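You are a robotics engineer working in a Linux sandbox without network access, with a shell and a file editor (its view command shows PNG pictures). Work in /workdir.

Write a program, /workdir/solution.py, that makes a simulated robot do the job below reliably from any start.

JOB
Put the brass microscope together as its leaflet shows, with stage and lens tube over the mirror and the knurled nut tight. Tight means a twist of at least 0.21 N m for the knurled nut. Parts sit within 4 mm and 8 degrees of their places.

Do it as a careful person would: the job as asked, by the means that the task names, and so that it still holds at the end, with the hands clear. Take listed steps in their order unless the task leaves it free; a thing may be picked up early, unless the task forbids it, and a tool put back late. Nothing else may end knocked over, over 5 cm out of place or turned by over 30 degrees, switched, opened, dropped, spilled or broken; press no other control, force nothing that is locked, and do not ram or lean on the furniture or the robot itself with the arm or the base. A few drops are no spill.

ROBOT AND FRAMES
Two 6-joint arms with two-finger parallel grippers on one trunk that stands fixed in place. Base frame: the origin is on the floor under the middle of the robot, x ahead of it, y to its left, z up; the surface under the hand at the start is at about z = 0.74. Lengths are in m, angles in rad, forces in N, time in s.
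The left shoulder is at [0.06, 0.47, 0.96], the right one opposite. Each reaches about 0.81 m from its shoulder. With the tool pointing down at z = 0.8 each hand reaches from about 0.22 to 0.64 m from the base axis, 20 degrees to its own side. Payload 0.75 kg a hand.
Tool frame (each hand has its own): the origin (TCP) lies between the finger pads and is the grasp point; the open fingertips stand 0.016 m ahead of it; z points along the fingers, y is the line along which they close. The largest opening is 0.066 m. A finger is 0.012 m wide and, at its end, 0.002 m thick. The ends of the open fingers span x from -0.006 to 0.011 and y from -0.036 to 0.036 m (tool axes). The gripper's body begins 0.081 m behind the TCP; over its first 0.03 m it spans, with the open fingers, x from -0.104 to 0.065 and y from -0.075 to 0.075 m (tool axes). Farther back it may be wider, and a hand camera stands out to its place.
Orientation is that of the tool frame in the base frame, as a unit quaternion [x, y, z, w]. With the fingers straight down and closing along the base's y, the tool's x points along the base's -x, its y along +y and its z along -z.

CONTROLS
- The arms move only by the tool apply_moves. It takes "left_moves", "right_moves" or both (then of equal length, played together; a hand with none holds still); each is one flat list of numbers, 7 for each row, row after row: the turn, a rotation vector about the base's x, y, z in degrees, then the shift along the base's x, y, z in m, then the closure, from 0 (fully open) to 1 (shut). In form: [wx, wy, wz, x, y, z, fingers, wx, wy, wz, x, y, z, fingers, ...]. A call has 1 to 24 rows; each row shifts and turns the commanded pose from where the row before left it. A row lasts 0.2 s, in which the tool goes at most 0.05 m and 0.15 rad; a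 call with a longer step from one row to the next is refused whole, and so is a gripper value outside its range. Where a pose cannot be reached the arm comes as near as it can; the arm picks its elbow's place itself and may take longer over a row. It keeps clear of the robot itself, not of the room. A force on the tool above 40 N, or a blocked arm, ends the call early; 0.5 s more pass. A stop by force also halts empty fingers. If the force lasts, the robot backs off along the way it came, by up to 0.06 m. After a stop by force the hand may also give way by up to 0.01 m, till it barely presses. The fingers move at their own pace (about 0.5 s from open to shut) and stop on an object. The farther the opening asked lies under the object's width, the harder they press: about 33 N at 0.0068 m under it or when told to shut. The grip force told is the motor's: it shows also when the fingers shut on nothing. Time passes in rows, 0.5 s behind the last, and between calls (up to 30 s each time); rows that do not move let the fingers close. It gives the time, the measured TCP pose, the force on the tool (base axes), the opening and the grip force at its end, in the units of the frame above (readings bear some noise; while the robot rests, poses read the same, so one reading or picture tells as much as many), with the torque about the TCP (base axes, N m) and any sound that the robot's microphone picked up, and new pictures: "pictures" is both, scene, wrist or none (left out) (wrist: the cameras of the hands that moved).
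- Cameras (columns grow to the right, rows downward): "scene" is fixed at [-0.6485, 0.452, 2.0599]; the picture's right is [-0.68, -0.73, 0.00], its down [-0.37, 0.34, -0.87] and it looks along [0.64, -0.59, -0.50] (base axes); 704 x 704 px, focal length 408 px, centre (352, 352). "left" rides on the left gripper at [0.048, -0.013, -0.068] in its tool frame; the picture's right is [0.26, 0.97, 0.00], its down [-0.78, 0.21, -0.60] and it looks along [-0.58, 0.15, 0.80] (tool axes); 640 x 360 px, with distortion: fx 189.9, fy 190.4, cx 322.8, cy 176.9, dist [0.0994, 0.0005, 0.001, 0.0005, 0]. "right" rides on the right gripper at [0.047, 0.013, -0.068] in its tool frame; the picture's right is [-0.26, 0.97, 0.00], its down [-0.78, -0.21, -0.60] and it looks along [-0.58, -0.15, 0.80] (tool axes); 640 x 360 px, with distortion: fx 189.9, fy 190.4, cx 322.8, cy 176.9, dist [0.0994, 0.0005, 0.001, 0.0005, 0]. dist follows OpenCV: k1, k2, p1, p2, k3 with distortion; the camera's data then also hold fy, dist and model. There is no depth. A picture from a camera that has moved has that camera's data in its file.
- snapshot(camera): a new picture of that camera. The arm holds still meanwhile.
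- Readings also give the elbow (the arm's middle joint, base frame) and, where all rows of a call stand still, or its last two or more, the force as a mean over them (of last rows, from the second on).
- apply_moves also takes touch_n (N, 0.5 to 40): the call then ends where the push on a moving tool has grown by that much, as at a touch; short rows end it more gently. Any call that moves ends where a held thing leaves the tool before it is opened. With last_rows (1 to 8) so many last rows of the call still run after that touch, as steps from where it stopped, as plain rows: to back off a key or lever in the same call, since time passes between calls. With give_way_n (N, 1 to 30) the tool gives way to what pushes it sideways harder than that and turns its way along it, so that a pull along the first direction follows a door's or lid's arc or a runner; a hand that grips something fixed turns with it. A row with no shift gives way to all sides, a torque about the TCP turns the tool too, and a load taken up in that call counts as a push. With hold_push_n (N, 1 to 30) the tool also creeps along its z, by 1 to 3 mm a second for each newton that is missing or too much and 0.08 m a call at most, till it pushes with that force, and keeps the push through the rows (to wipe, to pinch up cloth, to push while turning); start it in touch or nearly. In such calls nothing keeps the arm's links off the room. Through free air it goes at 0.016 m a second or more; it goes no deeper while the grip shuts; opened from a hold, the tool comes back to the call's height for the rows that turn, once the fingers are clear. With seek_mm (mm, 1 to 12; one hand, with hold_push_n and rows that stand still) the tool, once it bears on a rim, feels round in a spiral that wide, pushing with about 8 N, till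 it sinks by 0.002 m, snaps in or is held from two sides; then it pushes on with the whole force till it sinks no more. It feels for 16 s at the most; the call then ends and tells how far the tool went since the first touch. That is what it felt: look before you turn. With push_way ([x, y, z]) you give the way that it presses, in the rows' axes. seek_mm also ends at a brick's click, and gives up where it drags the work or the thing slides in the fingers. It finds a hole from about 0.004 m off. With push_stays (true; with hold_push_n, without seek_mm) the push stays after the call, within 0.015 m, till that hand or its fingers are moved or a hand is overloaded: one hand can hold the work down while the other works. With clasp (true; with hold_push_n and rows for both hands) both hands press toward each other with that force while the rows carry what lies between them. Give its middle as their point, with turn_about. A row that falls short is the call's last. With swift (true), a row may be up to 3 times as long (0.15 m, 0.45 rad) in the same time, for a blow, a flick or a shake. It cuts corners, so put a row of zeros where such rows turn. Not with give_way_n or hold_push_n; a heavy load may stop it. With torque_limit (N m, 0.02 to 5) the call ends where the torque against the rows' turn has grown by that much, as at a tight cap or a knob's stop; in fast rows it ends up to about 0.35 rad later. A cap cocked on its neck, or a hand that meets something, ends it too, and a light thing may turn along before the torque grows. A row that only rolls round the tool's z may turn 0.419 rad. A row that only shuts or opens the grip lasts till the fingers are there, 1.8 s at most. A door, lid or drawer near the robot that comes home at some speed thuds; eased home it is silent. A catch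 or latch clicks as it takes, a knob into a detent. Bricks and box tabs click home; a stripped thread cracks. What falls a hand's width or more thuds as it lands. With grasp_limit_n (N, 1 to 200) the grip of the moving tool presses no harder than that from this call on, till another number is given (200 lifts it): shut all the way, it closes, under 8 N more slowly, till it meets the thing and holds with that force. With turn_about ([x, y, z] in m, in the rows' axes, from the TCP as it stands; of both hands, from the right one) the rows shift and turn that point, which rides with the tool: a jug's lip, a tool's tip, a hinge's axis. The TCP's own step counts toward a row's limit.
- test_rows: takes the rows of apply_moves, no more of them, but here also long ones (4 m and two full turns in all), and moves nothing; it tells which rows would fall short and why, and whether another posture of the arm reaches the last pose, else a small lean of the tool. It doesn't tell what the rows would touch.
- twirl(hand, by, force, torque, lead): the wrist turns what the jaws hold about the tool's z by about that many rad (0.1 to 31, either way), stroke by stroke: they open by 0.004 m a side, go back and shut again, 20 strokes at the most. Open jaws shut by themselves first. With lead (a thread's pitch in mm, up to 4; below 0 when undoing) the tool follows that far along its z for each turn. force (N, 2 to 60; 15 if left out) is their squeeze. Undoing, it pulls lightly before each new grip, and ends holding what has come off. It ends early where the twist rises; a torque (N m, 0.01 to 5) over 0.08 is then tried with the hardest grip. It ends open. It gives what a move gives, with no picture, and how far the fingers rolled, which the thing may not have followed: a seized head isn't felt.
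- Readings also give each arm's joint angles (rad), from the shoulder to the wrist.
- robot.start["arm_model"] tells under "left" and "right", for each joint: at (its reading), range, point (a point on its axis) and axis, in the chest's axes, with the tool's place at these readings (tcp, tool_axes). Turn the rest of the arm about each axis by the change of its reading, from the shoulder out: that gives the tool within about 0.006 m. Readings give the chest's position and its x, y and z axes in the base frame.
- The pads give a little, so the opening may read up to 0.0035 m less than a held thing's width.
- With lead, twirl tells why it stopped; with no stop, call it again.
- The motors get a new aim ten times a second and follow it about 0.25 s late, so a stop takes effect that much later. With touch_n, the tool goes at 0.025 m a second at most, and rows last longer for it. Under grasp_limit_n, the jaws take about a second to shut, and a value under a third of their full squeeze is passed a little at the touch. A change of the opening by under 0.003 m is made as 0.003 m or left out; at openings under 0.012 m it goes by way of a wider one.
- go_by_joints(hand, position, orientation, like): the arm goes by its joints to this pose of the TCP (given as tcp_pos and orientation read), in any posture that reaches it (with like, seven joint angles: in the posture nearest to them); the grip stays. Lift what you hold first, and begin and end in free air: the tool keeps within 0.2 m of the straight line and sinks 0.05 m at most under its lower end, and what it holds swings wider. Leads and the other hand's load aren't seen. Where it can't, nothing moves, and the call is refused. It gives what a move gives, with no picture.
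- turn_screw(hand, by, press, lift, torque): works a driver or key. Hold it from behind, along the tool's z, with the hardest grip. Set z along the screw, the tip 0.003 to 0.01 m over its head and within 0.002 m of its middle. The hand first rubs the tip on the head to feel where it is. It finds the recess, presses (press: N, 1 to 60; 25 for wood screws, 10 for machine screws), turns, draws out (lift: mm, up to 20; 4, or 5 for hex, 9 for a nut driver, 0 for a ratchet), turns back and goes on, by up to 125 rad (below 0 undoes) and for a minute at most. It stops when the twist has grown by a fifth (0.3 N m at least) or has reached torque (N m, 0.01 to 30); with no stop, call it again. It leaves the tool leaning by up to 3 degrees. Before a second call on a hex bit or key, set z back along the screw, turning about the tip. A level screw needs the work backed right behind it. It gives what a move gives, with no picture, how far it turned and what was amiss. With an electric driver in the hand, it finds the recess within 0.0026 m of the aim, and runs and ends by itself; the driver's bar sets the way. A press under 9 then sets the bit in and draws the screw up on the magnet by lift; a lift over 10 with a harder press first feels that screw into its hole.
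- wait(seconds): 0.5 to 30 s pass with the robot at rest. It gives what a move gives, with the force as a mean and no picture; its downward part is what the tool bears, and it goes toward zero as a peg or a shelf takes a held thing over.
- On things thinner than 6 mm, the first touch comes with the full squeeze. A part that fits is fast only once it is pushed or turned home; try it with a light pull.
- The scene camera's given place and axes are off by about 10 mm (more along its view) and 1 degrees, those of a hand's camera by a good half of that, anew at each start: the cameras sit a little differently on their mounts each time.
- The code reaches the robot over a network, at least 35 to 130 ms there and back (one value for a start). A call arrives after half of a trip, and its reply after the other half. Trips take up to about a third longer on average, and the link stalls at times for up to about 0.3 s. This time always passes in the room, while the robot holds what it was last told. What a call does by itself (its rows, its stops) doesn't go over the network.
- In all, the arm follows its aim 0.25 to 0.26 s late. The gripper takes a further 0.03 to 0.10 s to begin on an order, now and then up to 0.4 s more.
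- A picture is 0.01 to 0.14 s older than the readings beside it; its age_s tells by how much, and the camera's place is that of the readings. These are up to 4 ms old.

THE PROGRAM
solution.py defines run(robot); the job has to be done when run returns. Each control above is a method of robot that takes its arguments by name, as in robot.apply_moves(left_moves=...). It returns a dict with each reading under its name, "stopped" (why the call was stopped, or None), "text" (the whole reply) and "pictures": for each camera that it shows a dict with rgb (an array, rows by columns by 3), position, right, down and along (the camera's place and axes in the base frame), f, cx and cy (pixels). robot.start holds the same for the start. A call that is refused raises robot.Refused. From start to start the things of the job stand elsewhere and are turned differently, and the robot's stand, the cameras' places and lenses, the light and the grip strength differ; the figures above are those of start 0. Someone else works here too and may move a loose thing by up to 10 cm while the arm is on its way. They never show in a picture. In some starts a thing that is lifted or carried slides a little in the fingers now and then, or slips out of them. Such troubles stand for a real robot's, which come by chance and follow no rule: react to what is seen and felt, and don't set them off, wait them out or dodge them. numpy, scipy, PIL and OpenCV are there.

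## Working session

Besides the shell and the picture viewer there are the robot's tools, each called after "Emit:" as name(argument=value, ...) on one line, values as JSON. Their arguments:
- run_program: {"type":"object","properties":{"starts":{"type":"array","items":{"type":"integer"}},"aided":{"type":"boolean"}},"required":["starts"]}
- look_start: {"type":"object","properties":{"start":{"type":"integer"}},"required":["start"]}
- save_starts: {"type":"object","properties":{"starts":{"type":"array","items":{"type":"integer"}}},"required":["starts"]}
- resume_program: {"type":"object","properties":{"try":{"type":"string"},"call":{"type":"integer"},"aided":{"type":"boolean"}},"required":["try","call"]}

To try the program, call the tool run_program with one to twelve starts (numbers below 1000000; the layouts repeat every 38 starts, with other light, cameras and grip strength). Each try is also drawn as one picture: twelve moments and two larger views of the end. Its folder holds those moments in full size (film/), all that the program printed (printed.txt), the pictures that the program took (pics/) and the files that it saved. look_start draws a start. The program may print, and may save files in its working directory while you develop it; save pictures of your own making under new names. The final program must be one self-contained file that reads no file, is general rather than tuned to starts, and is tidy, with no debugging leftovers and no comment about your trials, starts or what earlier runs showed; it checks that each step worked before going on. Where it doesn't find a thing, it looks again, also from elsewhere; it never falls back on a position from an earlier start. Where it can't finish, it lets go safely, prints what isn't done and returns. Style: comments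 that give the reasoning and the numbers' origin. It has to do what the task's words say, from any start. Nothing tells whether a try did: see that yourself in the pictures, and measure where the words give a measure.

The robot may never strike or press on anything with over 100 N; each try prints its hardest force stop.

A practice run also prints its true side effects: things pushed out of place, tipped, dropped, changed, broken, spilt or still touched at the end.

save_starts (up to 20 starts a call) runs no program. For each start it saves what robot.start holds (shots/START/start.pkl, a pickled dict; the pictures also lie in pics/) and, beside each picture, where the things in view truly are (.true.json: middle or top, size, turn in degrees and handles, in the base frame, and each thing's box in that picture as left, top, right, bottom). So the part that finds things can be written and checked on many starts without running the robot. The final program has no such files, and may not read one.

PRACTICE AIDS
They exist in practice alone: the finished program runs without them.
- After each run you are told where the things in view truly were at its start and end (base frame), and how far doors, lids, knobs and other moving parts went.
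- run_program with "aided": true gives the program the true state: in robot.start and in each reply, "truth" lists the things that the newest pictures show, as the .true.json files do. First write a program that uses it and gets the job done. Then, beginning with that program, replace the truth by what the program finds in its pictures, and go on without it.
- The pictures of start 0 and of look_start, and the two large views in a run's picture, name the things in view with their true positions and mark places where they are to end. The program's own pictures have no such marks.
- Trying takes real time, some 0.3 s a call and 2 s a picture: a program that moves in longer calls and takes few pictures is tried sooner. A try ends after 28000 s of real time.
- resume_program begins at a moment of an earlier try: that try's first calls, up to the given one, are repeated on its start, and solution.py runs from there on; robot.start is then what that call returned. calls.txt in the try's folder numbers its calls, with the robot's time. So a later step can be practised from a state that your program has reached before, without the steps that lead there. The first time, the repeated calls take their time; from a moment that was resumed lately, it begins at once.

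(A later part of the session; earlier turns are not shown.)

```bash
cd /workdir && cat src/h_plan.py
```

```text
# ------------------------------------------------------------------ planning
CELL = 4 * MM
CORNER = np.array([0.12, -0.52])  # of the part of the table that the hands can reach
CELLS = np.array([190, 280])
TURNS = about(2, np.arange(24) * 15 * DEG)
HOVER = 45 * MM  # over a thing before it is taken, and after it is left
ABOVE_ENTRY = 28 * MM
# Costs are in units of about one radian of lean.
EXTRA_MOVE, IN_THE_WAY = 2.5, 4.0


def cells_of(points):
    """The index of each point's cell in a map of the table."""
    index = np.clip(np.rint((points[..., :2] - CORNER) / CELL), 0, CELLS - 1).astype(int)
    return index[..., 0], index[..., 1]


def distance_map(points):
    empty = np.ones(CELLS, bool)
    empty[cells_of(points)] = False
    return ndimage.distance_transform_edt(empty) * CELL if len(points) else np.ones(CELLS)


def aimed(lean, heading):
    """The tool pointing down with its x to this heading, the wrist leaning that way."""
    return rot(z=heading) @ rot(y=lean) @ rot(x=np.pi)


def lean_of(tools):
    return np.arccos(np.clip(-tools[..., 2, 2], -1, 1))


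class Grip:
    """The tool's pose in a part's frame at one of its holds."""

    def __init__(self, tool, hold):
        self.tool, self.hold = tool, hold


@functools.lru_cache
def grips(name):
    """The grips at which only the pads touch the part."""
    part, found = PARTS[name], []
    for hold in part.holds:
        for side, lean in itertools.product(hold.sides, np.arange(-135, 140, 5) * DEG):
            tool = pose(aimed(lean, side), hold.pinch) @ shift(*(0, 0, hold.depth) - FINGERTIP)
            # The corners of the fingertips, 5 mm from their middle, stay above the part's underside.
            tool = raised(tool, max(0, 0.5 * MM + 5 * MM * abs(np.sin(lean)) - apply(tool, FINGERTIP)[2]))
            if (PALM.distance(part.points, tool).min() > 3 * MM
                    and jaws(round(hold.width / MM)).distance(part.points, tool).min() > -1.5 * MM):
                found.append(Grip(tool, hold))
    return found


# The nut is turned with the tool's own axis on the screw, and the fingertips 6 mm above the nut's underside.
TURNING_GRIP = Grip(pose(aimed(0, 0), (0, 0, 6 * MM + FINGERTIP[2])), PARTS["nut"].holds[0])


class Stop:
    """One end of a move: the part's place, the hand's way down to it, and the loose parts in that way."""

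    def __init__(self, cost=np.inf, place=None, sweep=(), blockers=()):
        self.cost, self.place, self.sweep, self.blockers = cost, place, list(sweep), set(blockers)


class Move:
    """One hand takes a thing by `grip` and leaves it on the "table", in the "block" or at its "seat"."""

    def __init__(self, name, hand, grip, start, end, onto):
        self.name, self.hand, self.grip, self.start, self.end, self.onto = name, hand, grip, start, end, onto
        self.cost = start.cost + end.cost
        self.blockers, self.sweep = start.blockers | end.blockers, start.sweep + end.sweep


def cost_of(choice):
    return choice.cost


class Scene:
    """The things at given places, for trying moves out.

    clutter: points on everything that isn't part of the kit. table: the map of the
    cells that are known to be bare table or to lie under a part. caution: how much
    more room than usual a hand wants, in m; less if that is below zero."""

    def __init__(self, hands, places, clutter, table, caution=0.0):
        self.hands, self.places, self.clutter, self.table, self.caution = hands, places, clutter, table, caution
        self.clouds = {name: apply(place, PARTS[name].points) for name, place in places.items()}
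        self.loose = {name for name in ORDER if name in places and self.clouds[name][:, 2].min() < TABLE + 3 * MM}
        self.clouds["clutter"] = clutter

    def but(self, warier=0.0, **places):
        return Scene(self.hands, {**self.places, **places}, self.clutter, self.table, self.caution + warier)

    def at_turn_of(self, name):
        return self.but(**{other: self.seat_of(other) for other in ORDER[:ORDER.index(name)]})

    def seat_of(self, name):
        return self.places["foot"] @ PARTS[name].seat

    def seated(self, name):
        """By the job's 4 mm and 8 degrees. Only the mirror has room to be off by a little; the others are in or out."""
        if not {name, "foot"} <= set(self.places) or any(hand.holds == name for hand in self.hands.values()):
            return False
        off = difference(self.seat_of(name), self.places[name])
        if name == "nut":
            off[5] -= np.clip(off[5], -THREAD, 0)
        turn = np.arccos(min(1, self.places[name][2, 2])) if PARTS[name].round else norm(off[:3])
        # Till the nut is tight the arm droops, and sizes are known to about a millimetre.
        return norm(off[3:]) < 4.5 * MM and turn < (6 if name == "mirror" else 8) * DEG

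    def lift_for(self, name):
        """How far a thing has to go straight up from where it is to be free."""
        if name == "foot":
            return 2 * HOVER
        off = (self.places[name] - self.seat_of(name))[:3, 3]
        return max(HOVER, PARTS[name].travel + ABOVE_ENTRY - off[2]) if norm(off[:2]) < 8 * MM < off[2] + 0.02 else HOVER

    def gaps(self, body, place, skip=()):
        """The distance to the table and to each thing nearby."""
        gaps = {"table": apply(place, body.corners)[:, 2].min() - TABLE}
        middle = apply(place, body.middle)
        for name, cloud in self.clouds.items():
            if name not in skip:
                offset = cloud - middle
                near = cloud[np.einsum("ij,ij->i", offset, offset) < (body.radius + 20 * MM) ** 2]
                if len(near):
                    gaps[name] = body.distance(near, place).min()
        return gaps

    def bodies(self, hand, joints, gap):
        """The arm's bodies with their places, and the least distance that each should keep."""
        frames = hand.arm.frames(joints + hand.belief.offset[hand.side])
        return [(PALM, frames[-1], 7 * MM), (jaws(round(gap / MM)), frames[-1], 1.5 * MM), (FOREARM, frames[3], 7 * MM)]

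    def clearance(self, hand, joints, gap, carried=None):
        """The least distance that the arm, and a part (name, pose in the tool) with it, keep from anything."""
        bodies = [(body, place) for body, place, _ in self.bodies(hand, joints, gap)]
        if carried:
            bodies.append((PARTS[carried[0]].body, bodies[0][1] @ carried[1]))
        gaps = [min(self.gaps(body, place, carried[:1] if carried else ()).values()) for body, place in bodies]
        return min(*gaps, hand.arm.off_platform(joints) + 10 * MM)

    def way(self, hand, goal, gap, carried=None):
        """Joint positions that lead to `goal`: up, across and down, no higher than it takes."""
        ends = np.array([hand.joints, goal])
        wanted = min(20 * MM, *[self.clearance(hand, end, gap, carried) - 2 * MM for end in ends])
        heights = hand.arm.tool(ends)[:, 2, 3]
        best = (-np.inf, None)
        # An empty hand crosses above the tallest loose part, in case one has been moved.
        far = norm(np.diff(hand.arm.tool(ends)[:, :2, 3], axis=0))[0] > 0.03
        lowest = max(heights.max(), TABLE + 0.15 * (far and not carried))
        levels = np.arange(lowest, max(1.12, lowest + 0.01), 0.03)
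        for level in levels if far and heights.min() < TABLE + 0.2 else [0, *levels]:
            up, down = (hand.arm.lifted(end, np.linspace(0, max(0, level - z), 6)) for end, z in zip(ends, heights))
            corners = np.vstack([up, down[::-1]])
            way = np.vstack([np.linspace(a, b, 2 + int(np.abs(b - a).max() / 0.02)) for a, b in zip(corners, corners[1:])])
            # About every 2 cm that the palm's farthest corner goes.
            steps = difference(hand.arm.tool(way[:-1]), hand.arm.tool(way[1:]))
            gone = np.cumsum(norm(steps[:, 3:]) + 0.15 * norm(steps[:, :3])) // 0.02
            least = np.inf
            for joints in way[1:][np.diff(gone, prepend=0) > 0]:
                least = min(least, self.clearance(hand, joints, gap, carried))
                if least < best[0]:
                    break
            if least > best[0]:
                best = (least, way)
            if least >= wanted:
                break
        if best[0] < min(wanted, 3 * MM) - 3 * MM:
            raise Trouble(f"the {hand.side} hand has no free way")
        return best[1]

    def strain(self, hand, tools, rise):
        """The cost of tool poses that are reached from `rise` above; infinite beyond the arm's reach."""
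        joints = hand.joints_for(np.stack([tools, raised(tools, rise)]))
        room = hand.arm.room(joints).min(0) - self.caution / Arm.FOREARM
        wrist = tools[..., :3, 3] - Arm.HAND * tools[..., :3, 2]
        # The palm would lie on the table, or the wrist come near the robot's mast.
        cramped = (wrist[..., 2] < TABLE + 0.1) | (norm(wrist[..., :2]) < 0.2)
        # A leaning wrist gives way under a push. Of the two ways to lean, the camera sees more from below.
        cost = lean_of(tools) ** 2 + 0.3 * np.maximum(0, tools[..., 2, 0]) + 0.04 * np.abs(joints[0, ..., 5])
        # Fingers that don't close level would wedge a lying part against the table.
        cost += 5 * np.abs(tools[..., 2, 1])
        return np.where((room > 0.02) & ~cramped, cost + 3 * np.maximum(0, 0.3 - room), np.inf)

    def check(self, hand, name, grip, place, rise, cost):
        """The stop with the part at this place, if no more than loose parts are in the way."""
        part, sweep, hit = PARTS[name], [], set()
        for height in np.linspace(0, rise, 2 + int(rise / 0.05)):
            joints = hand.joints_for(raised(place @ grip.tool, height))
            if hand.arm.off_platform(joints) < 0:
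                return Stop()
            for body, at, margin in self.bodies(hand, joints, grip.hold.opening):
                for other, gap in self.gaps(body, at, [name]).items():
                    least = margin + self.caution
                    if margin < 2 * MM:
                        # The fingertips may come down to the table, and brush whatever else the part rests on.
                        least = 0 if other == "table" else margin if other in self.loose else min(least, margin) - 3.5 * MM
                    if gap < least:
                        hit.add(other)
                sweep.append((body, at))
                if hit - self.loose:
                    return Stop()
            if not np.allclose(place[:3, 2:], self.places[name][:3, 2:], atol=2 * MM):
                gaps = self.gaps(part.body, raised(place, height), [name])
                hit |= {other for other in self.loose if gaps.get(other, 1) < 8 * MM}
                sweep.append((part.body, raised(place, height)))
        return Stop(cost + IN_THE_WAY * len(hit) + grip.hold.risk, place, sweep, hit)

    def stop(self, hand, name, grip, place, rise):
        """The best stop at this place; a round part may be taken from any side."""
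        places = place @ TURNS if PARTS[name].round else place[None]
        # One mishap may be chance; after that, other grips get their turn.
        mishaps = sum(part == name and other.tool[:3, 2] @ grip.tool[:3, 2] > 0.93 for part, other in hand.tried)
        costs, best = self.strain(hand, places @ grip.tool, rise) + 0.4 * max(0, mishaps - 1), Stop()
        for number in np.argsort(costs):
            if costs[number] >= best.cost:
                break
            best = min(best, self.check(hand, name, grip, places[number], rise, costs[number]), key=cost_of)
        return best

    def takes(self, name):
        """Each hand and grip that can take the part, with the stop there."""
        for hand in self.hands.values():
            if hand.holds == name:
                yield hand, Grip(inv(hand.belief.local[name]), hand.hold), Stop(0, self.places[name])
                return
        for hand in self.hands.values():
            for grip in grips(name):
                stop = self.stop(hand, name, grip, self.places[name], self.lift_for(name))
                if stop.cost < np.inf:
                    yield hand, grip, stop

    def fitting(self, hand, name, grip):
        """The stop at the part's seat."""
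        return Stop() if grip.hold.risk else self.stop(hand, name, grip, self.seat_of(name), PARTS[name].travel + ABOVE_ENTRY)

    def spots(self, name):
        """Places where the part can be left for a while: the poses, what they are on and their costs."""
        part = PARTS[name]
        spots = []
        if name == "mirror":
            spots += [(self.seat_of(name) @ turn, "seat", 0.5) for turn in TURNS]
            if "block" in self.places:
                spots += [(self.places["block"] @ PEG_HOLE @ turn, "block", 0.0) for turn in TURNS]
        taken = distance_map(np.vstack([cloud for other, cloud in self.clouds.items() if other != name]))
        room = np.minimum(taken, ndimage.distance_transform_edt(self.table) * CELL)
        grid = CORNER + CELL * np.stack(np.meshgrid(*[np.arange(0, n, 7) for n in CELLS]), -1).reshape(-1, 2)
        grid = grid[room[cells_of(grid)] > 28 * MM]
        tilt = np.arccos(np.clip(self.places[name][2, 2], -1, 1))
        for rest in part.rests if name != "mirror" else []:
            # A part is only laid on its side as a step from upside down towards upright.
            if rest[2, 2] < 0.99 and np.arccos(rest[2, 2]) > tilt - 20 * DEG:
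                continue
            for turn in TURNS[:1] if part.round and rest[2, 2] > 0.99 else TURNS[::2]:
                base = turn @ rest
                base[:2, 3] -= apply(base, part.holds[0].pinch)[:2]
                outline = apply(base, part.points[::1 + len(part.points) // 40])[:, :2]
                free = room[cells_of(grid[:, None] + outline)].min(1)
                to_work = norm(grid - apply(self.places["foot"], (0.04, 0, 0))[:2])
                costs = (30 * np.maximum(0, 35 * MM - free) + norm(grid - self.places[name][:2, 3])
                         + 100 * part.height * np.maximum(0, 0.17 - to_work))
                spots += [(shift(*at) @ base, "table", cost) for at, cost in zip(grid[free > 16 * MM], costs[free > 16 * MM])]
        return spots

    def relay(self, name, takes, keep_clear=(), later=None):
        """The best move to a spot from which the part can go on to its seat in the `later` scene; None if there is none."""
        part, spots, later = PARTS[name], self.spots(name), later or self.at_turn_of(name)
        if not spots or not takes:
            return None
        places, own = np.array([spot[0] for spot in spots]), np.array([spot[2] for spot in spots])
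        spins = TURNS[::2] if part.round else TURNS[:1]
        fits = [(hand, grip, later.fitting(hand, name, grip)) for hand in self.hands.values() for grip in grips(name)]
        legs = (self, takes), (later, [each for each in fits if each[2].cost < np.inf])
        costs = [np.array([self.strain(hand, places[:, None] @ (spins @ grip.tool), HOVER).min(1) + stop.cost
                           for hand, grip, stop in ends]).reshape(-1, len(spots)) for _, ends in legs]
        # Without a next move in sight, it helps to bring the part nearer to upright, and to between the hands.
        aimless = 12 + 6 * np.arccos(np.clip(places[:, 2, 2], -1, 1)) + 5 * norm(places[:, :2, 3] - (0.33, 0))
        hopes = own + costs[0].min(0) + np.minimum(costs[1].min(0, initial=np.inf), aimless)
        best, least, tried = None, np.inf, 0
        for spot in np.argsort(hopes):
            if hopes[spot] >= least - 0.05 or tried > 80:
                break
            points = apply(places[spot], part.points)
            if any(body.distance(points, at).min() < 20 * MM for body, at in keep_clear):
                continue
            tried += 1
            now, onward = (min((Move(name, hand, grip, stop, scene.stop(hand, name, grip, places[spot], HOVER), spots[spot][1])
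                                for hand, grip, stop in (ends[number] for number in np.argsort(cost[:, spot])[:6])),
                               key=cost_of, default=Stop()) for (scene, ends), cost in zip(legs, costs))
            total = own[spot] + now.cost + min(onward.cost, aimless[spot])
            if total < least:
                best, least = now, total
        if best:
            best.cost = least + EXTRA_MOVE
        return best

    def plan(self, name):
        """The first move of the cheapest way to bring a part to its seat, or None."""
        takes = list(self.takes(name))
        best = min((Move(name, hand, grip, stop, self.fitting(hand, name, grip), "seat") for hand, grip, stop in takes),
                   key=cost_of, default=Stop())
        if best.cost > EXTRA_MOVE + 0.5:
            best = min(best, self.relay(name, takes) or best, key=cost_of)
        return best if best.cost < np.inf else None

    def unblocked(self, move, keep_clear=(), depth=3):
        """The move itself, or first the one that takes a loose part out of its way."""
        if move is None or not move.blockers:
            return move
        if depth == 0:
            return None
        keep_clear = [*keep_clear, *move.sweep]
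        after = self.but(**{move.name: move.end.place})
        moves = [self.relay(name, list(self.takes(name)), keep_clear, after.at_turn_of(name)) for name in sorted(move.blockers)]
        best = min(filter(None, moves), key=lambda each: (len(each.blockers), each.cost), default=None)
        return self.unblocked(best, keep_clear, depth - 1)

    def with_foresight(self, move, names):
        """The move itself, or first the one that fetches one of these parts, if that would hardly be within reach after it."""
        after = self.but(4 * MM, **{move.name: move.end.place})
        for name in sorted(self.loose.intersection(names) - {move.name} - move.blockers):
            if not any(after.takes(name)):
                early = self.unblocked(self.relay(name, list(self.takes(name)), move.sweep, after.at_turn_of(name)), move.sweep)
                if early:
                    return early
        return self.unblocked(move)

    def turning_room(self, hand, foot):
        """A hand's joint room, with the tool upright over the post of a foot at these places."""
        tools = foot[..., None, :, :] @ PARTS["nut"].seat @ TURNS[::6] @ TURNING_GRIP.tool
        return hand.arm.room(hand.joints_for(raised(tools, 0.03))).max(-1)

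    def slipping(self, goals):
        """For each place and each grip on the post, the cost of the pull that friction alone has to carry.

        That is about as much as the pads can hold on steel, so they had better push with their faces."""
        by = (goals - self.places["foot"])[..., None, :3, 3]
        along = np.array([self.places["foot"][:3, :3] @ grip.tool[:3, 1] for grip in grips("foot")])
        return 80 * np.maximum(0, norm(np.cross(by, along)) - 0.45 * norm(by))

    def slide(self, goal):
        """The best way to slide the foot to this place by its post."""
        start, best, every = self.places["foot"], Stop(), grips("foot")
        way = straight(start, goal, 0.02, 12 * DEG)
        for hand in self.hands.values():
            costs = self.strain(hand, way[[0, -1], None] @ np.array([grip.tool for grip in every]), 2 * HOVER).sum(0)
            costs += self.slipping(goal)
            for number in np.argsort(costs)[:6]:
                if costs[number] < best.cost:
                    stops = [self.check(hand, "foot", every[number], place, 2 * HOVER, 0) for place in way]
                    if all(stop.cost < np.inf for stop in stops):
                        blockers = set().union(*[stop.blockers for stop in stops])
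                        end = Stop(costs[number] + IN_THE_WAY * len(blockers), goal, sum([stop.sweep for stop in stops], []), blockers)
                        best = min(best, Move("foot", hand, every[number], Stop(0, start), end, "table"), key=cost_of)
        return best

    def plan_foot(self):
        """Where the foot should stand: the move that slides it there, or None if it stands well.

        Far from both shoulders the tool can't stand upright over the post, as the nut needs it to."""
        start = self.places["foot"]
        steps = np.arange(-10, 11) * 0.02
        # The grip on the post can only turn the foot while it slides.
        goals = np.array([moved(start, np.array([0, 0, turn * DEG, x, y, 0])) for x in steps for y in steps
                          for turn in (0, -15, 15, -30, 30) if abs(turn) * 3 * MM <= np.hypot(x, y)])
        room = np.max([self.turning_room(hand, goals) for hand in self.hands.values()], 0)
        goals, room = goals[room > 0.17], room[room > 0.17]
        whole = difference(np.broadcast_to(start, goals.shape), goals)
        outline = PARTS["foot"].points[PARTS["foot"].points[:, 2] < 12 * MM][::4]
        ways = np.stack([apply(moved(start, by * part), outline) for by in whole for part in np.linspace(0.2, 1, 5)])
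        swept = cells_of(ways.reshape(len(goals), -1, 3))
        costs = 6 * norm(whole[:, 3:]) + 0.5 * np.abs(whole[:, 2]) + 8 * np.maximum(0, 0.3 - room)
        costs += np.where(norm(whole) > 1e-6, EXTRA_MOVE / 2 + np.where(self.table[swept].all(1), 0, np.inf), 0)
        in_the_way = np.zeros(len(goals))
        for name, cloud in self.clouds.items():
            if name in self.loose or name in ("block", "clutter"):
                distances = distance_map(cloud)
                limit = min(12 * MM, distances[cells_of(apply(start, outline))].min() - 1 * MM)
                in_the_way += np.where(distances[swept].min(1) < limit, IN_THE_WAY if name in self.loose else np.inf, 0)
        tools = start @ np.array([grip.tool for grip in grips("foot")])
        taking = np.min([self.strain(hand, tools, 2 * HOVER) for hand in self.hands.values()], 0)
        sliding = np.where(norm(whole) > 1e-6, (self.slipping(goals) + 1.5 * taking).min(1), 0)
        hopes = costs + in_the_way + sliding + self.mirror_hopes(goals)
        best, least = None, np.inf
        for number in np.argsort(hopes)[:25]:
            if hopes[number] >= least - 0.3:
                break
            move = self.slide(goals[number]) if norm(whole[number]) > 1e-6 else Stop(0)
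            total = costs[number] + move.cost
            if total < least:
                # Parts that are in the foot's way will have been moved by then.
                mirror = self.but(foot=goals[number], **{name: shift(z=-1) for name in move.blockers}).plan("mirror")
                total += mirror.cost if mirror else 50
            if total < least:
                best, least = move, total
        if best is None:
            raise Trouble("there is no place for the foot where a hand can turn the nut")
        return best if isinstance(best, Move) else None

    def mirror_hopes(self, feet):
        """Roughly what the mirror's move costs for a foot at each of these places."""
        seats, hopes = feet @ PARTS["mirror"].seat, np.full(len(feet), EXTRA_MOVE + 2.0)
        for hand in self.hands.values():
            for grip in grips("mirror"):
                # Only a wrist that leans away from the post clears it.
                if grip.tool[0, 2] < -0.17:
                    taking = self.strain(hand, self.places["mirror"] @ grip.tool, HOVER)
                    hopes = np.minimum(hopes, taking + self.strain(hand, seats @ grip.tool, HOVER))
        return hopes
```

```bash
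cd /workdir && cat src/j_sight.py src/i_find.py
```

```text
# ------------------------------------------------------------------ looking about
def in_pads(local, turn, move):
    """The covariance of a held part that shifts between the pads; the deviations go by the tool's axes."""
    change = carry_change(inv(local) @ shift(*FINGERTIP - (0, 0, 9 * MM)))
    return change @ spread(np.multiply(turn, DEG), np.multiply(move, MM)) @ change.T


def on_level(place, turn, move, tilt=0.1 * DEG, rise=0.3 * MM):
    """The covariance of a thing that rests on something level."""
    axes = carry_change(pose(place[:3, :3].T))
    return axes @ spread((tilt, tilt, turn), (move, move, rise)) @ axes.T


def resting(name, place):
    """The nearest pose in which a thing rests on the table."""
    part = PARTS[name]
    rests = spun = np.array(part.rests)
    if part.round:
        spun = np.array([rest @ about(2, np.arctan2(*rest[2, 1::-1]) - np.arctan2(*place[2, 1::-1])) for rest in rests])
    nearest = np.argmax(spun[:, 2, :3] @ place[2, :3])
    return shift(*place[:2, 3]) @ about(2, heading(place @ inv(spun[nearest]))) @ rests[nearest]


class Sight(Rig):
    """Takes the hands about the table, and keeps the belief in step with their pictures."""
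    # The share of a thing's outline that has to show: it is mostly 0.7 to 0.9 at its place, and under 0.5 elsewhere.
    GOOD = 0.55
    MIDDLE = np.array([0.48, 0.04, TABLE])  # of what both hands can reach

    def __init__(self, robot):
        super().__init__(robot)
        self.clutter, self.table = np.zeros((0, 3)), np.ones(CELLS, bool)
        self.doubted = set()  # things that may no longer be where they are believed to be
        self.confirmed = set()  # things that didn't show in a picture, but were then found where they were
        self.misses = collections.Counter()  # how many views in a row have failed to show each thing
        self.random = np.random.default_rng(0)

    def places(self):
        return {name: self.belief.place(name) for name in self.belief.things()}

    def scene(self):
        return Scene(self.hands, self.places(), self.clutter, self.table)

    def travel(self, hand, tool, gap=None):
        goal = hand.joints_for(tool)
        if hand.arm.room(goal) < -0.08:
            raise Trouble(f"the {hand.side} hand can't reach that far")
        carried = hand.holds and (hand.holds, self.belief.local[hand.holds])
        way = self.scene().way(hand, goal, max(hand.gap, gap or 0), carried)
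        if gap:
            hand.closure = max(0, 1 - gap / FULL_GAP)
        hand.follow(way, 0.025 if carried else 0.04)

    def park(self, hand):
        """High up in front of its own shoulder, clear of the work and of the other arm."""
        tool = pose(aimed(0, np.pi), hand.arm.shoulder * (1, 0.95, 1) + (0.22, 0, 0.06))
        if norm((hand.place - tool)[:3, 3]) > 0.05:
            self.travel(hand, tool)

    def go(self, hand, tool, gap=None):
        for other in self.hands.values():
            if other is not hand:
                self.park(other)
        self.travel(hand, tool, gap)

    def stand(self, name, place, turn=3 * DEG, move=4 * MM):
        """Believe that a thing rests on the table at about this place."""
        place = resting(name, place)
        self.belief.add(name, None, place, np.zeros((6, 6)))
        self.belief.loosen(name, on_level(place, turn, move))

    def fit_at(self, view, name, places, covariance, held=False):
        """Look for a thing's edges in a view, with everything at about these places."""
        from_room = inv(view.camera)
        others = [(PARTS[other].solids, from_room @ place) for other, place in places.items() if other != name]
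        view.hidden = np.zeros_like(view.fingers) if held else view.fingers
        if held:
            others.append((fingers(view.gap), view.tool))

        def on_table(rays):
            rays = rays @ from_room[:3, :3]
            far = (TABLE - view.camera[2, 3]) / np.minimum(rays[:, 2:], -1e-3)
            return (far[:, 0] < 1) & self.table[cells_of(view.camera[:3, 3] + far * rays)]

        return Fit(view, PARTS[name].solids, from_room @ places[name], covariance, others, on_table)

    def fit(self, view, name, extra=np.zeros((6, 6))):
        """Look for a thing's edges near where it is believed to be."""
        camera = view.side + " camera"
        view.camera = self.belief.place(camera)
        covariance = 1.5 * self.belief.doubt(camera, name) + spread(0.3 * DEG, 0.5 * MM) + extra
        return self.fit_at(view, name, self.places(), covariance, self.belief.parent[name] == view.side)

    def take_in(self, view, name, fit):
        # What the model's own errors leave open, more so along the line of sight.
        sight = inv(fit.place)[:3, 3]
        noise = spread(0.25 * DEG, 0.15 * MM)
        noise[3:, 3:] += np.outer(sight, sight) * 0.003 ** 2
        self.belief.measure(view.side + " camera", name, fit.information, fit.pull, noise)

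    def frame(self, view):
        """Note where a view's camera was, and what the fingers hide in it."""
        view.camera = self.belief.place(view.side + " camera")
        view.tool = inv(self.belief.local[view.side + " camera"])
        view.hidden = view.fingers = cv2.dilate(view.cover(fingers(view.gap), view.tool), np.ones((7, 7), np.uint8))

    def register(self, view, wanted=()):
        """Correct the belief by the things in a view, and tell which of them showed."""
        belief, shown = self.belief, []
        self.frame(view)
        for name in belief.things():
            if {name, belief.parent[name]} & self.doubted:
                continue
            fit = self.fit(view, name)
            if belief.parent[name] == view.side:
                # From so near, the picture tells a small tilt worse than the way of taking hold did.
                slide = in_pads(belief.local[name], (2, 12, 3), (4, 1, 4))
                free = self.fit(view, name, slide)
                if free.score > max(self.GOOD, fit.score + 0.06):
                    belief.loosen(name, slide)
                    fit = self.fit(view, name)
            elif name in wanted and (fit.score < 0.7 or fit.surprise > 25):
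                nudge = spread(np.array([2, 2, 8]) * DEG, np.array([6, 6, 3]) * MM)
                if self.fit(view, name, nudge).score > max(self.GOOD, fit.score) + 0.07:
                    belief.loosen(name, nudge)
                    fit = self.fit(view, name)
            # A small piece of an outline can match a wrong edge, so it has to be clear and just where it is expected.
            enough = 25 if fit.score > 0.75 and fit.surprise < 5 else np.clip(0.25 * fit.whole, 25, 150)
            if fit.score > self.GOOD and fit.count > enough:
                self.take_in(view, name, fit)
                shown.append(name)
                self.misses[name] = 0
            elif fit.score < 0.4 and fit.count > max(40, 0.4 * fit.whole):
                self.misses[name] += 1
        self.frame(view)
        return shown

    def review(self, views):
        """Go through earlier views again, with what is known now."""
        for view in views:
            self.belief.set_joints(view.side, view.joints)
            self.register(view)
        for hand in self.hands.values():
            self.belief.set_joints(hand.side, hand.joints)

    def look(self, hand, *wanted):
        """Take a picture, in which the wanted things have to be where they are believed to be."""
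        shown = self.register(self.picture(hand), wanted)
        # What it carries may hide the foot, and vouches for it.
        shown += [self.belief.parent[name] for name in shown]
        missing = [name for name in wanted if name not in shown and name not in self.confirmed]
        if missing:
            raise Trouble(f"the {missing[0]} isn't where it was", *missing)

    def mind_misses(self, most):
        gone = [name for name, count in self.misses.items() if count >= most]
        self.misses.subtract({name: self.misses[name] for name in gone})
        if gone:
            raise Trouble(f"the {gone[0]} no longer shows where it was", *gone)

    def viewpoints(self, hand, target, count):
        """Tool poses from which the camera looks at a point, and which differ as much as they can."""
        around, roll, away, height = self.random.uniform((0, 0, 0.03, 0.27), (7, 7, 0.24, 0.32), (3000, 4)).T
        eyes = np.c_[target[0] + away * np.cos(around), target[1] + away * np.sin(around), TABLE + height]
        cameras = about(2, around) @ about(1, np.pi + np.arctan2(away, height)) @ about(2, roll)
        cameras[:, :3, 3] = eyes
        tools = cameras @ inv(mount(hand.side))
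        joints = hand.joints_for(tools)
        fine = ((hand.arm.room(joints) > 0.15) & (np.abs(joints[:, 3]) < 0.9) & (np.abs(joints[:, 5]) < 2.3)
                & (lean_of(tools) < 42 * DEG) & (eyes[:, 0] > 0.17) & (tools[:, 2, 3] > 0.95))
        if not len(self.clutter):
            # Till the table is mapped, keep to this side of the post: the leaflet stands behind it.
            fine &= eyes[:, 0] < (self.belief.place("foot")[0, 3] + 0.03 if self.belief.things() else 0.4)
        tools, marks = tools[fine], np.c_[eyes, 0.04 * joints][fine]
        scene, chosen = self.scene(), []
        apart = 1 + norm(marks - marks.sum(0) / max(1, len(marks)))
        while len(chosen) < count and apart.max(initial=0) > 0:
            number = apart.argmax()
            if scene.clearance(hand, hand.joints_for(tools[number]), FULL_GAP) > 18 * MM:
                chosen.append(tools[number])
                apart = np.minimum(apart, norm(marks - marks[number]))
            apart[number] = 0
        return sorted(chosen, key=lambda tool: hand.joints_for(tool)[5])

    def tour(self, hand, target, count):
        """Pictures of a point from several sides."""
        views = []
        for tool in self.viewpoints(hand, target, count):
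            self.go(hand, tool, FULL_GAP)
            views.append(self.picture(hand))
            self.register(views[-1])
        return views

    def spot_foot(self, view):
        """Find the foot in one view of a hand whose error is still unknown; that takes out most of the error."""
        foot, belief = PARTS["foot"], self.belief
        self.frame(view)
        colours = Colours([view], self.MIDDLE, 0.3, 0.06)
        fits = [self.fit_at(view, "foot", {"foot": place}, on_level(place, 7 * DEG, 5 * MM, 3 * DEG, 8 * MM))
                for place in colours.likeliest(foot, list(colours.on_table(foot, foot.rests[0], self.table)), 6)]
        fit = max((fit for fit in fits if fit.count > max(120, 0.3 * fit.whole)), key=lambda fit: fit.score, default=None)
        if fit is None or fit.score < self.GOOD + 0.05:
            return False
        if "foot" not in belief.things():
            self.stand("foot", view.camera @ fit.place, 10 * DEG, 40 * MM)
        for _ in range(2):
            belief.know(view.side + " camera", "foot", fit.place, 1.5 * DEG, 3 * MM)
        return "foot" in self.register(view)

    def calibrate(self, hand):
        """Views of the foot from several sides, after a first one that shows it well."""
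        for tool in [None, *self.viewpoints(hand, self.MIDDLE, 4), *self.viewpoints(hand, self.MIDDLE, 6)]:
            if tool is not None:
                self.go(hand, tool, FULL_GAP)
            view = self.picture(hand)
            if self.spot_foot(view):
                return [view, *self.tour(hand, apply(self.belief.place("foot"), (0.04, 0, 0)), 4)]
        raise Trouble(f"the {hand.side} camera doesn't find the microscope's foot")

    def with_load(self, name, place):
        """Where everything is if this thing, with what it carries, is at this place."""
        places = self.places()
        for other in places:
            if self.belief.parent[other] == name:
                places[other] = place @ self.belief.local[other]
        return {**places, name: place}

    def match(self, views, name, place):
        """The pose near this one that suits the views, and the share of the outline that shows in the better ones."""
        points = apply(place, PARTS[name].inside)
        sizes = []
        for view in views:
            view.hidden = view.fingers
            sizes.append(max(0, pixels_of(view, points)[1].mean() - 0.5) / norm(view.camera[:3, 3] - points[0]))
        views = [views[number] for number in np.argsort(sizes)[::-1][:7] if sizes[number] > 0]
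        # Only what rests on the table is known to stand level.
        free = points[:, 2].min() > TABLE + 6 * MM
        for turn, move in ((7 * DEG, 3 * MM), (1.5 * DEG, 1.2 * MM)):
            covariance = on_level(place, turn, move, turn / 3 if free else 0.5 * DEG, move if free else 0.8 * MM)
            fits = [(view, self.fit_at(view, name, self.with_load(name, place), covariance)) for view in views]
            fits = sorted((each for each in fits if each[1].count > 25), key=lambda each: -each[1].score)
            fits = fits[:max(2, (2 * len(fits) + 2) // 3)]
            score = np.mean([fit.score for _, fit in fits]) if len(fits) > 1 else 0
            if score < self.GOOD - 0.1:
                break
            place = changed(place, np.median([fit.step for _, fit in fits], 0))
            place = place if free else resting(name, place)
        return score, place

    def candidates(self, colours, name, table, count):
        """Where a part may be: on the table, in the block, and if it was found before, also where it
        was, on the way to its seat, or lying."""
        part, places = PARTS[name], self.places()
        # A part hides up to 8 cm of the table round its middle.
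        open_cells = ndimage.distance_transform_edt(~ndimage.binary_fill_holes(table)) * CELL < 0.08
        open_cells[[0, -1]] = open_cells[:, [0, -1]] = False
        for other in set(places) - self.doubted - {name}:
            cloud = apply(places[other], PARTS[other].points)
            open_cells &= distance_map(cloud[cloud[:, 2] < TABLE + 10 * MM]) > 6 * MM
        found = colours.likeliest(part, list(colours.on_table(part, part.rests[0], open_cells)), count)
        if name == "block":
            # Its colour tells little about where its ends are, and which is which.
            found = [place @ shift(x) @ turn for place in found[:count // 3] for x in np.arange(-4, 5) * 16 * MM for turn in TURNS[::12]]
        if name == "mirror" and "block" in places:
            found += list(places["block"] @ PEG_HOLE @ TURNS)
        if name in places:
            found.append(places[name])
        if name in places and name in ORDER:
            seat = places["foot"] @ part.seat
            heights = np.arange(-8 * MM, part.travel, CELL)
            found += list(seat @ TURNS) if name == "mirror" else colours.likeliest(part, [raised(seat, z) for z in heights], 3)
            found += colours.likeliest(part, [place for rest in part.rests[1:] for place in colours.on_table(part, rest, open_cells)], 2 * count)
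        return found

    def overlap(self, name, place):
        """How much of a thing at this place would lie inside one that is known."""
        points, most = apply(place, PARTS[name].inside), 0
        for other in set(self.belief.things()) - self.doubted - {name}:
            local = apply(inv(self.belief.place(other)), points)
            # Only above the table can one part sit in another's hole.
            inside = PARTS[other].stuff_at(local) >= 0 if points[:, 2].min() > TABLE + 6 * MM else PARTS[other].body.distance(local) < 0
            most = max(most, inside.mean() * (self.belief.parent[other] != name))
        return most

    def search(self, views, colours, names, table):
        """Find these things in the views; returns the ones that are still missing.

        The clearest finds count first. They rule out false ones, and show where the mirror may stand."""
        missing = set(names)
        for count, least in ((4, self.GOOD + 0.15), (4, self.GOOD + 0.1), (10, self.GOOD + 0.05)):
            found = [(*self.match(views, name, place), name) for name in PARTS if name in missing
                     for place in self.candidates(colours, name, table, count)]
            for score, place, name in sorted(found, key=lambda each: -each[0]):
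                if score > 0.45: print('    cand', count, name, f'{score:.2f}', place[:3, 3] * 1000, place[2, :3], round(heading(place) / DEG), round(self.overlap(name, place), 2)) #DBG
                if name in missing and score > least and self.overlap(name, place) < 0.25:
                    missing.remove(name)
                    self.doubted.discard(name)
                    self.settle(name, place)
        return missing

    def settle(self, name, place):
        """Believe that a thing is where it was just found."""
        belief = self.belief
        if name in belief.things() and norm(difference(belief.place(name), place)[3:]) < 4 * MM:
            self.confirmed.add(name)
        if apply(place, PARTS[name].inside)[:, 2].min() < TABLE + 6 * MM:
            self.stand(name, place, 2 * DEG, 2 * MM)
            return
        base = "foot" if norm((inv(belief.place("foot") @ PARTS[name].seat) @ place)[:2, 3]) < 15 * MM else "block"
        belief.add(name, base, inv(belief.place(base)) @ place, np.zeros((6, 6)))
        belief.loosen(name, spread(2 * DEG, 1.5 * MM))

    def survey(self):
        """Find the kit and map the table."""
        views = []
        for hand, aside in zip(self.hands.values(), ((0, 0.18, 0), (0, -0.23, 0))):
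            views += self.calibrate(hand)
            views += self.tour(hand, apply(self.belief.place("foot"), (0.07, 0, 0)) + aside, 3)
        for attempt in range(4):
            self.review(views)
            colours = Colours(views, self.MIDDLE, 0.44, 0.07)
            missing = self.search(views, colours, set(PARTS) - set(self.belief.things()), map_table(views, self.places())[0])
            if not missing:
                break
            # Someone may have moved a thing meanwhile, so the oldest views make way for new ones.
            views = views[len(views) // 2:]
            for hand, side in zip(self.hands.values(), (1, -1)):
                views += self.tour(hand, self.MIDDLE + (0.1 * (-1) ** attempt, 0.2 * side, 0), 5)
        self.review(views)
        self.table, self.clutter = map_table(views, self.places())
        if missing - {"block"}:
            raise Trouble(f"the {' and the '.join(sorted(missing))} can't be found")

    def find_again(self):
        """Look round the doubted things' last places, and then farther afield."""
        for x, y in ((0, 0), (0, 0), (0, 0), (-0.1, 0.15), (-0.1, -0.15), (0.1, 0.15), (0.1, -0.15)):
            first = next(name for name in PARTS if name in self.doubted)
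            middle = np.r_[self.belief.place(first)[:2, 3] + (x, y), TABLE]
            hands = sorted((hand for hand in self.hands.values() if not hand.holds), key=lambda hand: norm(hand.arm.shoulder - middle))
            # What is out of reach is looked at from nearer by.
            views = []
            for hand, target in ((hand, middle + part * (self.MIDDLE - (0.1, 0, 0) - middle)) for part in (0, 0.3, 0.6) for hand in hands):
                if len(views) < 4:
                    views += self.tour(hand, target, 6 - len(views))
            colours = Colours(views, middle, 0.24, 0.22)
            # What the foot or the block carries can be found only after it.
            for names in ({"foot", "block"}, set(ORDER)):
                if "foot" not in self.doubted or "foot" in names:
                    self.search(views, colours, names & self.doubted, self.table)
                    self.review(views)
            if not self.doubted:
                return
        raise Hopeless(f"the {' and the '.join(sorted(self.doubted))} can't be found")


# ------------------------------------------------------------------ several views together
GRID = CORNER + CELL * np.stack(np.indices(CELLS), -1)


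def pixels_of(view, points):
    """Where points of the room lie in a view, and whether it shows them."""
    seen = apply(inv(view.camera).astype(np.float32), points.astype(np.float32))
    pixels = view.project(seen)
    return view.spots(pixels), view.free(pixels) & (seen[..., 2] > 20 * MM)


class Colours:
    """For each material and each little cube above the table, the share of the views that show its colour there.

    Inside a thing all views agree on its colour; beside it most see past it."""
    UNSEEN = 0.3

    def __init__(self, views, middle, reach, height):
        self.corner = np.r_[middle[:2] - reach, TABLE - CELL / 2]
        self.shape = np.rint(np.array([2 * reach, 2 * reach, height]) / CELL).astype(int) + 1
        cubes = self.corner + CELL * np.stack(np.indices(self.shape), -1)
        total, count = np.full((len(LOOKS), *self.shape), self.UNSEEN / 3, np.float32), 1 / 3
        for view in views:
            (rows, columns), shown = pixels_of(view, cubes)
            total += view.likeness[:, rows, columns] * shown / len(LOOKS)
            count = count + shown
        self.share = total / count
        self.share[:, [0, -1]] = self.share[:, :, [0, -1]] = self.share[..., [0, -1]] = self.UNSEEN

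    def at(self, stuff, places, points):
        cubes = (points @ places[:, :3, :3].swapaxes(1, 2) + places[:, None, :3, 3] - self.corner) / CELL
        return self.share[(stuff, *np.moveaxis(np.clip(cubes + 0.5, 0, self.shape - 1).astype(int), -1, 0))]

    def suits(self, part, places, step=1):
        wood, own, other = self.at(np.array([WOOD, part.colour, ANY])[:, None, None], places, part.around[::step])
        # The views come from above, so they see past a thing only at its sides.
        beside = 1e-6 + (np.abs(places[:, 2, :3] @ part.outward[::step].T) < 3.5 * MM)
        return self.at(part.stuff[::step], places, part.inside[::step]).mean(1) + 0.6 * np.average(wood - own - other, 1, beside)

    def on_table(self, part, rest, open_cells):
        """For each heading, the best few places on the open cells for a part that rests this way."""
        own = part.inside[part.stuff == part.colour]
        mark = own[norm(own - own.mean(0)).argmin()]
        level = min(round((apply(rest, mark)[2] - self.corner[2]) / CELL), self.shape[2] - 1)
        spots = self.corner[:2] + CELL * np.argwhere(self.share[part.colour, ..., level] > 0.4)
        spots = spots[open_cells[cells_of(spots)]]
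        turns = TURNS[:1] if part.round and abs(rest[2, 2]) > 0.99 else TURNS
        for turn in turns:
            places = np.tile(turn @ rest, (len(spots), 1, 1))
            places[:, :2, 3] += spots - apply(turn @ rest, mark)[:2]
            yield from places[np.argsort(-self.suits(part, places, 5))[:7200 // len(turns)]]

    def likeliest(self, part, places, count):
        """The places that suit the part best and that differ from each other."""
        places = np.array(places).reshape(-1, 4, 4)
        values, chosen = self.suits(part, places), []
        ends = places @ np.array([(0, 0, 0, 1), (0, 0, 0.03, 1), (0 if part.round else 0.03, 0, 0, 1)]).T
        while len(chosen) < count and values.max(initial=0) > 0.1:
            chosen.append(places[values.argmax()])
            values[np.linalg.norm(ends - ends[values.argmax()], axis=1).max(1) < 13 * MM] = 0
        return chosen


def disc(radius):
    return cv2.getStructuringElement(cv2.MORPH_ELLIPSE, (2 * round(radius / CELL) + 1,) * 2)


def seen_from_above(views, places):
    """For each cell of the table, what most views show there: how like wood it is, how bright and
    how yellow, and the step in colour to its neighbours. Cells that few views show are masked."""
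    maps = []
    for view in views:
        view.hidden = view.fingers.copy()
        for name, place in places.items():
            view.hidden |= cv2.dilate(view.cover(PARTS[name].solids, inv(view.camera) @ place), np.ones((7, 7), np.uint8))
        spots, shown = pixels_of(view, np.dstack([GRID, np.full(CELLS, TABLE)]))
        colour = np.log(cv2.GaussianBlur(view.rgb.astype(np.float32), (0, 0), 1)[spots] / view.wood + 0.08)
        colour[~shown] = np.nan
        bright, yellow = colour.mean(-1), colour[..., 0] - colour[..., 2]
        step = norm(np.dstack([*np.gradient(bright), *np.gradient(2 * yellow)]))
        maps.append([np.where(shown, view.likeness[WOOD][spots] / len(LOOKS), np.nan), bright, yellow, step])
    maps = np.ma.masked_invalid(maps)
    return np.ma.masked_where(maps.count(0) < 3, np.ma.median(maps, 0))


def opened(mask, radius):
    return cv2.morphologyEx(np.uint8(mask), cv2.MORPH_OPEN, disc(radius)) > 0


def hull_of(cells):
    return cv2.fillPoly(np.zeros(CELLS, np.uint8), [cv2.convexHull(np.int32(cells[:, ::-1]))], 1)


def map_table(views, places):
    """The cells that are bare table or lie under a part, and points on everything else that stands there.

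    The floor has nearly the table's colour, but the table's edge shows at the same place in every view."""
    wood, bright, yellow, step = seen_from_above(views, places)
    to_parts = distance_map(np.vstack([apply(place, PARTS[name].points) for name, place in places.items()]))
    under = to_parts < 18 * MM  # shadows and reflections lie round each part
    smooth = ndimage.median_filter(step.filled(1), 3) < 2.2 * np.ma.median(step[wood > 0.7])

    def reached(least):
        patches = ndimage.label(opened(under | smooth & (wood.filled(0) > least), 12 * MM))[0]
        return np.isin(patches, patches[under]) & (patches > 0)

    ground = reached(0.2)
    ground |= ndimage.binary_fill_holes(ground) & ((wood.filled(1) > 0.15) | (to_parts < 35 * MM))
    # Glare can hide a piece of the edge, so pale wood counts only within the outline of what is surely table.
    table = ground & (hull_of(np.argwhere(reached(0.8))) > 0)
    # What isn't wood, and lies within the table's outline or beyond it as seen from the robot, stands on it.
    cells, other = np.argwhere(table & ~under), ~ground & (wood.filled(1) < 0.5)
    taken = cv2.erode(hull_of(np.vstack([cells, cells + (CELLS[0], 0)])), disc(16 * MM)) & other
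    taken = opened(taken & (to_parts > 35 * MM) | opened(taken, 16 * MM), 4 * MM)
    paper = opened(other & (bright.filled(-1) > -0.35) & (yellow.filled(0) < -0.15), 8 * MM)
    sheets = ndimage.label(cv2.morphologyEx(np.uint8(paper), cv2.MORPH_CLOSE, disc(32 * MM)) & ~ground)[0]
    paper = np.isin(sheets, sheets[taken]) & (sheets > 0)
    cells = np.argwhere(((taken | paper) & (ndimage.distance_transform_edt(~ground) * CELL < 0.12))[::2, ::2]) * 2
    heights = np.arange(1, 34) * 2 * CELL  # up to the leaflet's top
    columns = np.concatenate(np.broadcast_arrays(*GRID[tuple(cells.T)].T[..., None, None], TABLE + heights[:, None]), -1)
    # A thing reaches up to where views see wood through it. Leaflets lean back, by 15 degrees or more.
    clear = 0
    for view in views:
        spots, shown = pixels_of(view, columns)
        clear = clear + shown * (ndimage.minimum_filter(view.likeness[WOOD], 5)[spots] > 0.5 * len(LOOKS))
    rows = np.arange(CELLS[0])[:, None]
    behind = (rows - np.maximum.accumulate(rows * ground))[tuple(cells.T)][:, None] * CELL
    filled = np.where(paper[tuple(cells.T)][:, None], heights < behind / np.tan(15 * DEG), np.cumsum(clear >= 2, 1) < 2)
    return table, columns[filled]
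```

```bash
cd /workdir && cat src/f_belief.py dev/rec.py dev/main.py dev/rep.sh dev/sub.py dev/env2.py
```

```text
# ------------------------------------------------------------------ belief
# The tool truly lies some degrees and millimetres from where the motors read it.
# Nearly all of that is a fixed offset in each joint and in the camera's mount;
# what is left (the "slack") changes as the posture does.
JOINT_DOUBT = np.array([1.1, 0.7, 0.8, 2.5, 1.8, 2.2]) * DEG
MOUNT_DOUBT = spread(0.5 * DEG, np.array([3.5, 3.5, 8]) * MM)
SLACK = spread(0.22 * DEG, 1.0 * MM)
SLACK_MEMORY = 2.0  # rad of joint travel


class Belief:
    """Where everything is, as one extended Kalman filter.

    Each frame hangs on a parent: the room (None), an arm, a tool or the foot. So
    a picture of any known thing also corrects the arm that took it."""

    def __init__(self):
        self.parent, self.local, self.slot = {}, {}, {}
        self.covariance = np.zeros((0, 0))
        self.read, self.offset = {}, {}
        for side in SIDES:
            self.offset[side] = np.zeros(6)
            self.reserve(side + " arm", np.diag(JOINT_DOUBT ** 2))
            self.add(side, side + " arm", np.eye(4), SLACK)
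            self.add(side + " camera", side, mount(side), MOUNT_DOUBT)

    def reserve(self, name, covariance):
        if name not in self.slot:
            self.slot[name] = slice(len(self.covariance), len(self.covariance) + 6)
            self.covariance = np.pad(self.covariance, (0, 6))
        slot = self.slot[name]
        self.covariance[slot] = self.covariance[:, slot] = 0
        self.covariance[slot, slot] = covariance

    def add(self, name, parent, local, covariance):
        self.parent[name], self.local[name] = parent, local
        self.reserve(name, covariance)

    def forget(self, name):
        self.parent.pop(name, None)

    def things(self):
        return [name for name in PARTS if name in self.parent]

    def loosen(self, name, covariance):
        # How a round part is turned about its axis neither shows nor matters.
        counts = [1, 1, not (name in PARTS and PARTS[name].round), 1, 1, 1]
        self.covariance[self.slot[name], self.slot[name]] += covariance * np.outer(counts, counts)

    def set_joints(self, side, joints):
        kept = np.exp(-norm(joints - self.read.get(side, joints)) / SLACK_MEMORY)
        self.read[side] = joints
        self.local[side] = changed(np.eye(4), kept * change_from(np.eye(4), self.local[side]))
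        self.covariance[self.slot[side]] *= kept
        self.covariance[:, self.slot[side]] *= kept
        self.loosen(side, (1 - kept ** 2) * SLACK)

    def locate(self, name):
        """A frame's pose in the room, and how it changes with the filter's state."""
        slope = np.zeros((6, len(self.covariance)))
        if name is None:
            return np.eye(4), slope
        if name not in self.parent:
            side = name.split()[0]
            joints = self.read[side] + self.offset[side]
            slope[:, self.slot[name]] = ARMS[side].slopes(joints)
            return ARMS[side].tool(joints), slope
        place, slope = self.locate(self.parent[name])
        slope = carry_change(inv(self.local[name])) @ slope
        slope[:, self.slot[name]] += np.eye(6)
        return place @ self.local[name], slope

    def place(self, name):
        if name is None:
            return np.eye(4)
        if name not in self.parent:
            side = name.split()[0]
            return ARMS[side].tool(self.read[side] + self.offset[side])
        return self.place(self.parent[name]) @ self.local[name]

    def between(self, frame, name):
        """The pose of `name` in `frame`, and how it changes with the state."""
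        (a, a_slope), (b, b_slope) = self.locate(frame), self.locate(name)
        return inv(a) @ b, b_slope - carry_change(inv(b) @ a) @ a_slope

    def doubt(self, frame, name):
        slope = self.between(frame, name)[1]
        return slope @ self.covariance @ slope.T

    def hang(self, name, parent):
        """From now on the thing moves with this parent."""
        self.local[name], slope = self.between(parent, name)
        self.parent[name] = parent
        change = np.eye(len(self.covariance))
        change[self.slot[name]] = slope
        self.covariance = change @ self.covariance @ change.T

    def measure(self, frame, name, information, pull, noise=np.zeros((6, 6))):
        """Take in a measurement of `name` in `frame`; pull is the information times its difference from the belief."""
        slope = self.between(frame, name)[1]
        across = self.covariance @ slope.T
        gain = across @ np.linalg.inv(np.eye(6) + information @ (slope @ across + noise))
        self.covariance -= gain @ information @ across.T
        self.covariance = (self.covariance + self.covariance.T) / 2
        step = gain @ pull
        for side in SIDES:
            self.offset[side] = self.offset[side] + step[self.slot[side + " arm"]]
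        for each in self.parent:
            self.local[each] = changed(self.local[each], step[self.slot[each]])

    def know(self, frame, name, local, turn, move):
        """Take in that `name` has this pose in `frame`, to within these deviations; what is unknown is infinite."""
        information = np.diag(1 / np.diag(spread(turn, move)))
        self.measure(frame, name, information, information @ change_from(self.between(frame, name)[0], local))


# ---- development only
import pickle, time
TN={'foot':'microscope foot','stage':'microscope stage','column':'brass column','arm':'microscope arm','nut':'knurled nut','tube':'lens tube','eyepiece':'black eyepiece','mirror':'swivel mirror','block':'optics block'}
np.set_printoptions(precision=2,suppress=True,linewidth=200)
U=np.array([57.3,57.3,57.3,1e3,1e3,1e3])
import builtins
def print(*a):
    with open('dbg.txt','a') as f: builtins.print(*a,file=f)
class Rec:
    def __init__(s,robot):
        s.robot=robot; s.start=robot.start; s.Refused=robot.Refused; s.log=[('start',{},robot.start,'')]; s.tag=''; s.T={}; s.note(robot.start); s.fits=[]; s.last=robot.start
    def true(s,n):
        t=s.T.get(TN[n]); return t and f"[{n} {t['centre']} {t['yaw']:.0f} t{t['tilt']}]"
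    def note(s,r): s.T.update({t['name']:t for t in r.get('truth',[])})
    def __getattr__(s,name):
        def f(**kw):
            r=getattr(s.robot,name)(**kw); s.log.append((name,kw,r,s.tag)); s.note(r); s.last=r
            if r.get('sound'): print('   SOUND',len(s.log)-1,r['sound'])
            if r.get('stopped') or any('reach' in k for k in r): print('   STOP',len(s.log)-1,name,r.get('stopped'),[r[k] for k in r if 'reach' in k])
            return r
        return f
    def save(s):
        pickle.dump(s.log,open('log.pkl','wb')); pickle.dump(s.fits,open('fits.pkl','wb'))
def true_pose(name,t):
    off={'foot':43.1,'stage':39.6,'arm':32.1}.get(name,0)*MM
    c=np.array(t['centre']); c[2]=0.74 if name!='mirror' and abs(t['foot_top_z'][0]-0.74)<0.0015 else t['foot_top_z'][0]
    return pose(rot(z=(t['yaw']-90)*DEG),c)@shift(-off)

def run(robot):
    import traceback
    R=Rec(robot); job=Job(R); R.states=[]
    fit0=job.fit
    def fit(view,name,*a):
        f=fit0(view,name,*a)
        if f.count>0: R.fits.append((len(R.log)-1,view.side,name,f.outline.pixels.astype(np.float32),f.hits.astype(np.float32),f.score,f.surprise,bool(a)))
        return f
    job.fit=fit
    reg0=job.register
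    def register(view,*a):
        out=reg0(view,*a); b=job.belief
        R.states.append((len(R.log)-1,view.side,view.gap,{n:b.place(n) for n in b.parent},dict(b.parent),out,dict(R.T)))
        return out
    job.register=register
    t0=time.process_time()
    try:
        try: job.work(); print('DONE',len(R.log),'cpu',time.process_time()-t0); builtins.print('DONE',len(R.log))
        except (Trouble,Hopeless) as e: print('GIVEUP',e,job.undone(),job.tight); builtins.print('GIVEUP',e)
        R.tag='finish'; job.finish()
    except Exception: print(traceback.format_exc()); builtins.print('CRASH')
    finally: R.save(); pickle.dump(R.states,open('states.pkl','wb'))
# short report of runs: rep.sh PREFIX
cd /workdir/runs; for d in $1*; do echo "== $d"; grep -E "^(MOVE|TROUBLE|DONE|GIVEUP|Traceback|[A-Za-z.]*Error)|SOUND|hard " $d/dbg.txt | awk '/^MOVE/{printf "%s:%s.%s>%s/%s ",$2,substr($3,1,1),substr($4,1,3),substr($5,1,1),$7; next}{print "\n  " substr($0,1,250)}'; done
def sub(f,a,b):
    f='/workdir/'+f; s=open(f).read(); assert s.count(a)==1,(f,a,s.count(a)); open(f,'w').write(s.replace(a,b))
def between(f,a,b,new):
    f='/workdir/'+f; s=open(f).read(); i=s.index(a); j=s.index(b,i) if b else len(s); open(f,'w').write(s[:i]+new+s[j:])
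import glob,pickle,json,sys,time,copy
for _f in sorted(glob.glob('/workdir/src/[a-z]_*.py'))+['/workdir/dev/rec.py']: exec(compile(open(_f).read(),_f,'exec'))
print=builtins.print
def load(run): return pickle.load(open(glob.glob(f'/workdir/runs/{run}*/log.pkl')[0],'rb'))
def shot(s): return pickle.load(open(f'/workdir/shots/{s}/start.pkl','rb'))
def tile(ims,cols,out):
    h=max(i.shape[0] for i in ims); w=max(i.shape[1] for i in ims); rows=(len(ims)+cols-1)//cols
    M=np.zeros((rows*h,cols*w,3),np.uint8)
    for k,i in enumerate(ims): M[k//cols*h:k//cols*h+i.shape[0],k%cols*w:k%cols*w+i.shape[1]]=i
    cv2.imwrite(out,M)
def measured(r,h):
    t=ARMS[h].tool(np.delete(r[h+'_joint angles'],2)); t[:3,3]=r[h+'_tcp_pos']; return t
def commands(L,h):
    """yields (i, entry, list of commanded joint rows, measured joints)"""
    C=measured(L[0][2],h)
    for i,e in enumerate(L):
        if h+'_tcp_pos' not in e[2]: continue
        rows=[]
        for row in np.reshape(e[1].get(h+'_moves',[]),(-1,7)):
            C=pose(rot(*row[:3]*DEG)@C[:3,:3],C[:3,3]+row[3:6]); rows.append(ARMS[h].joints(C))
        M=measured(e[2],h)
        yield i,e,rows,ARMS[h].joints(M)
        if e[2].get('stopped'): C=M
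```

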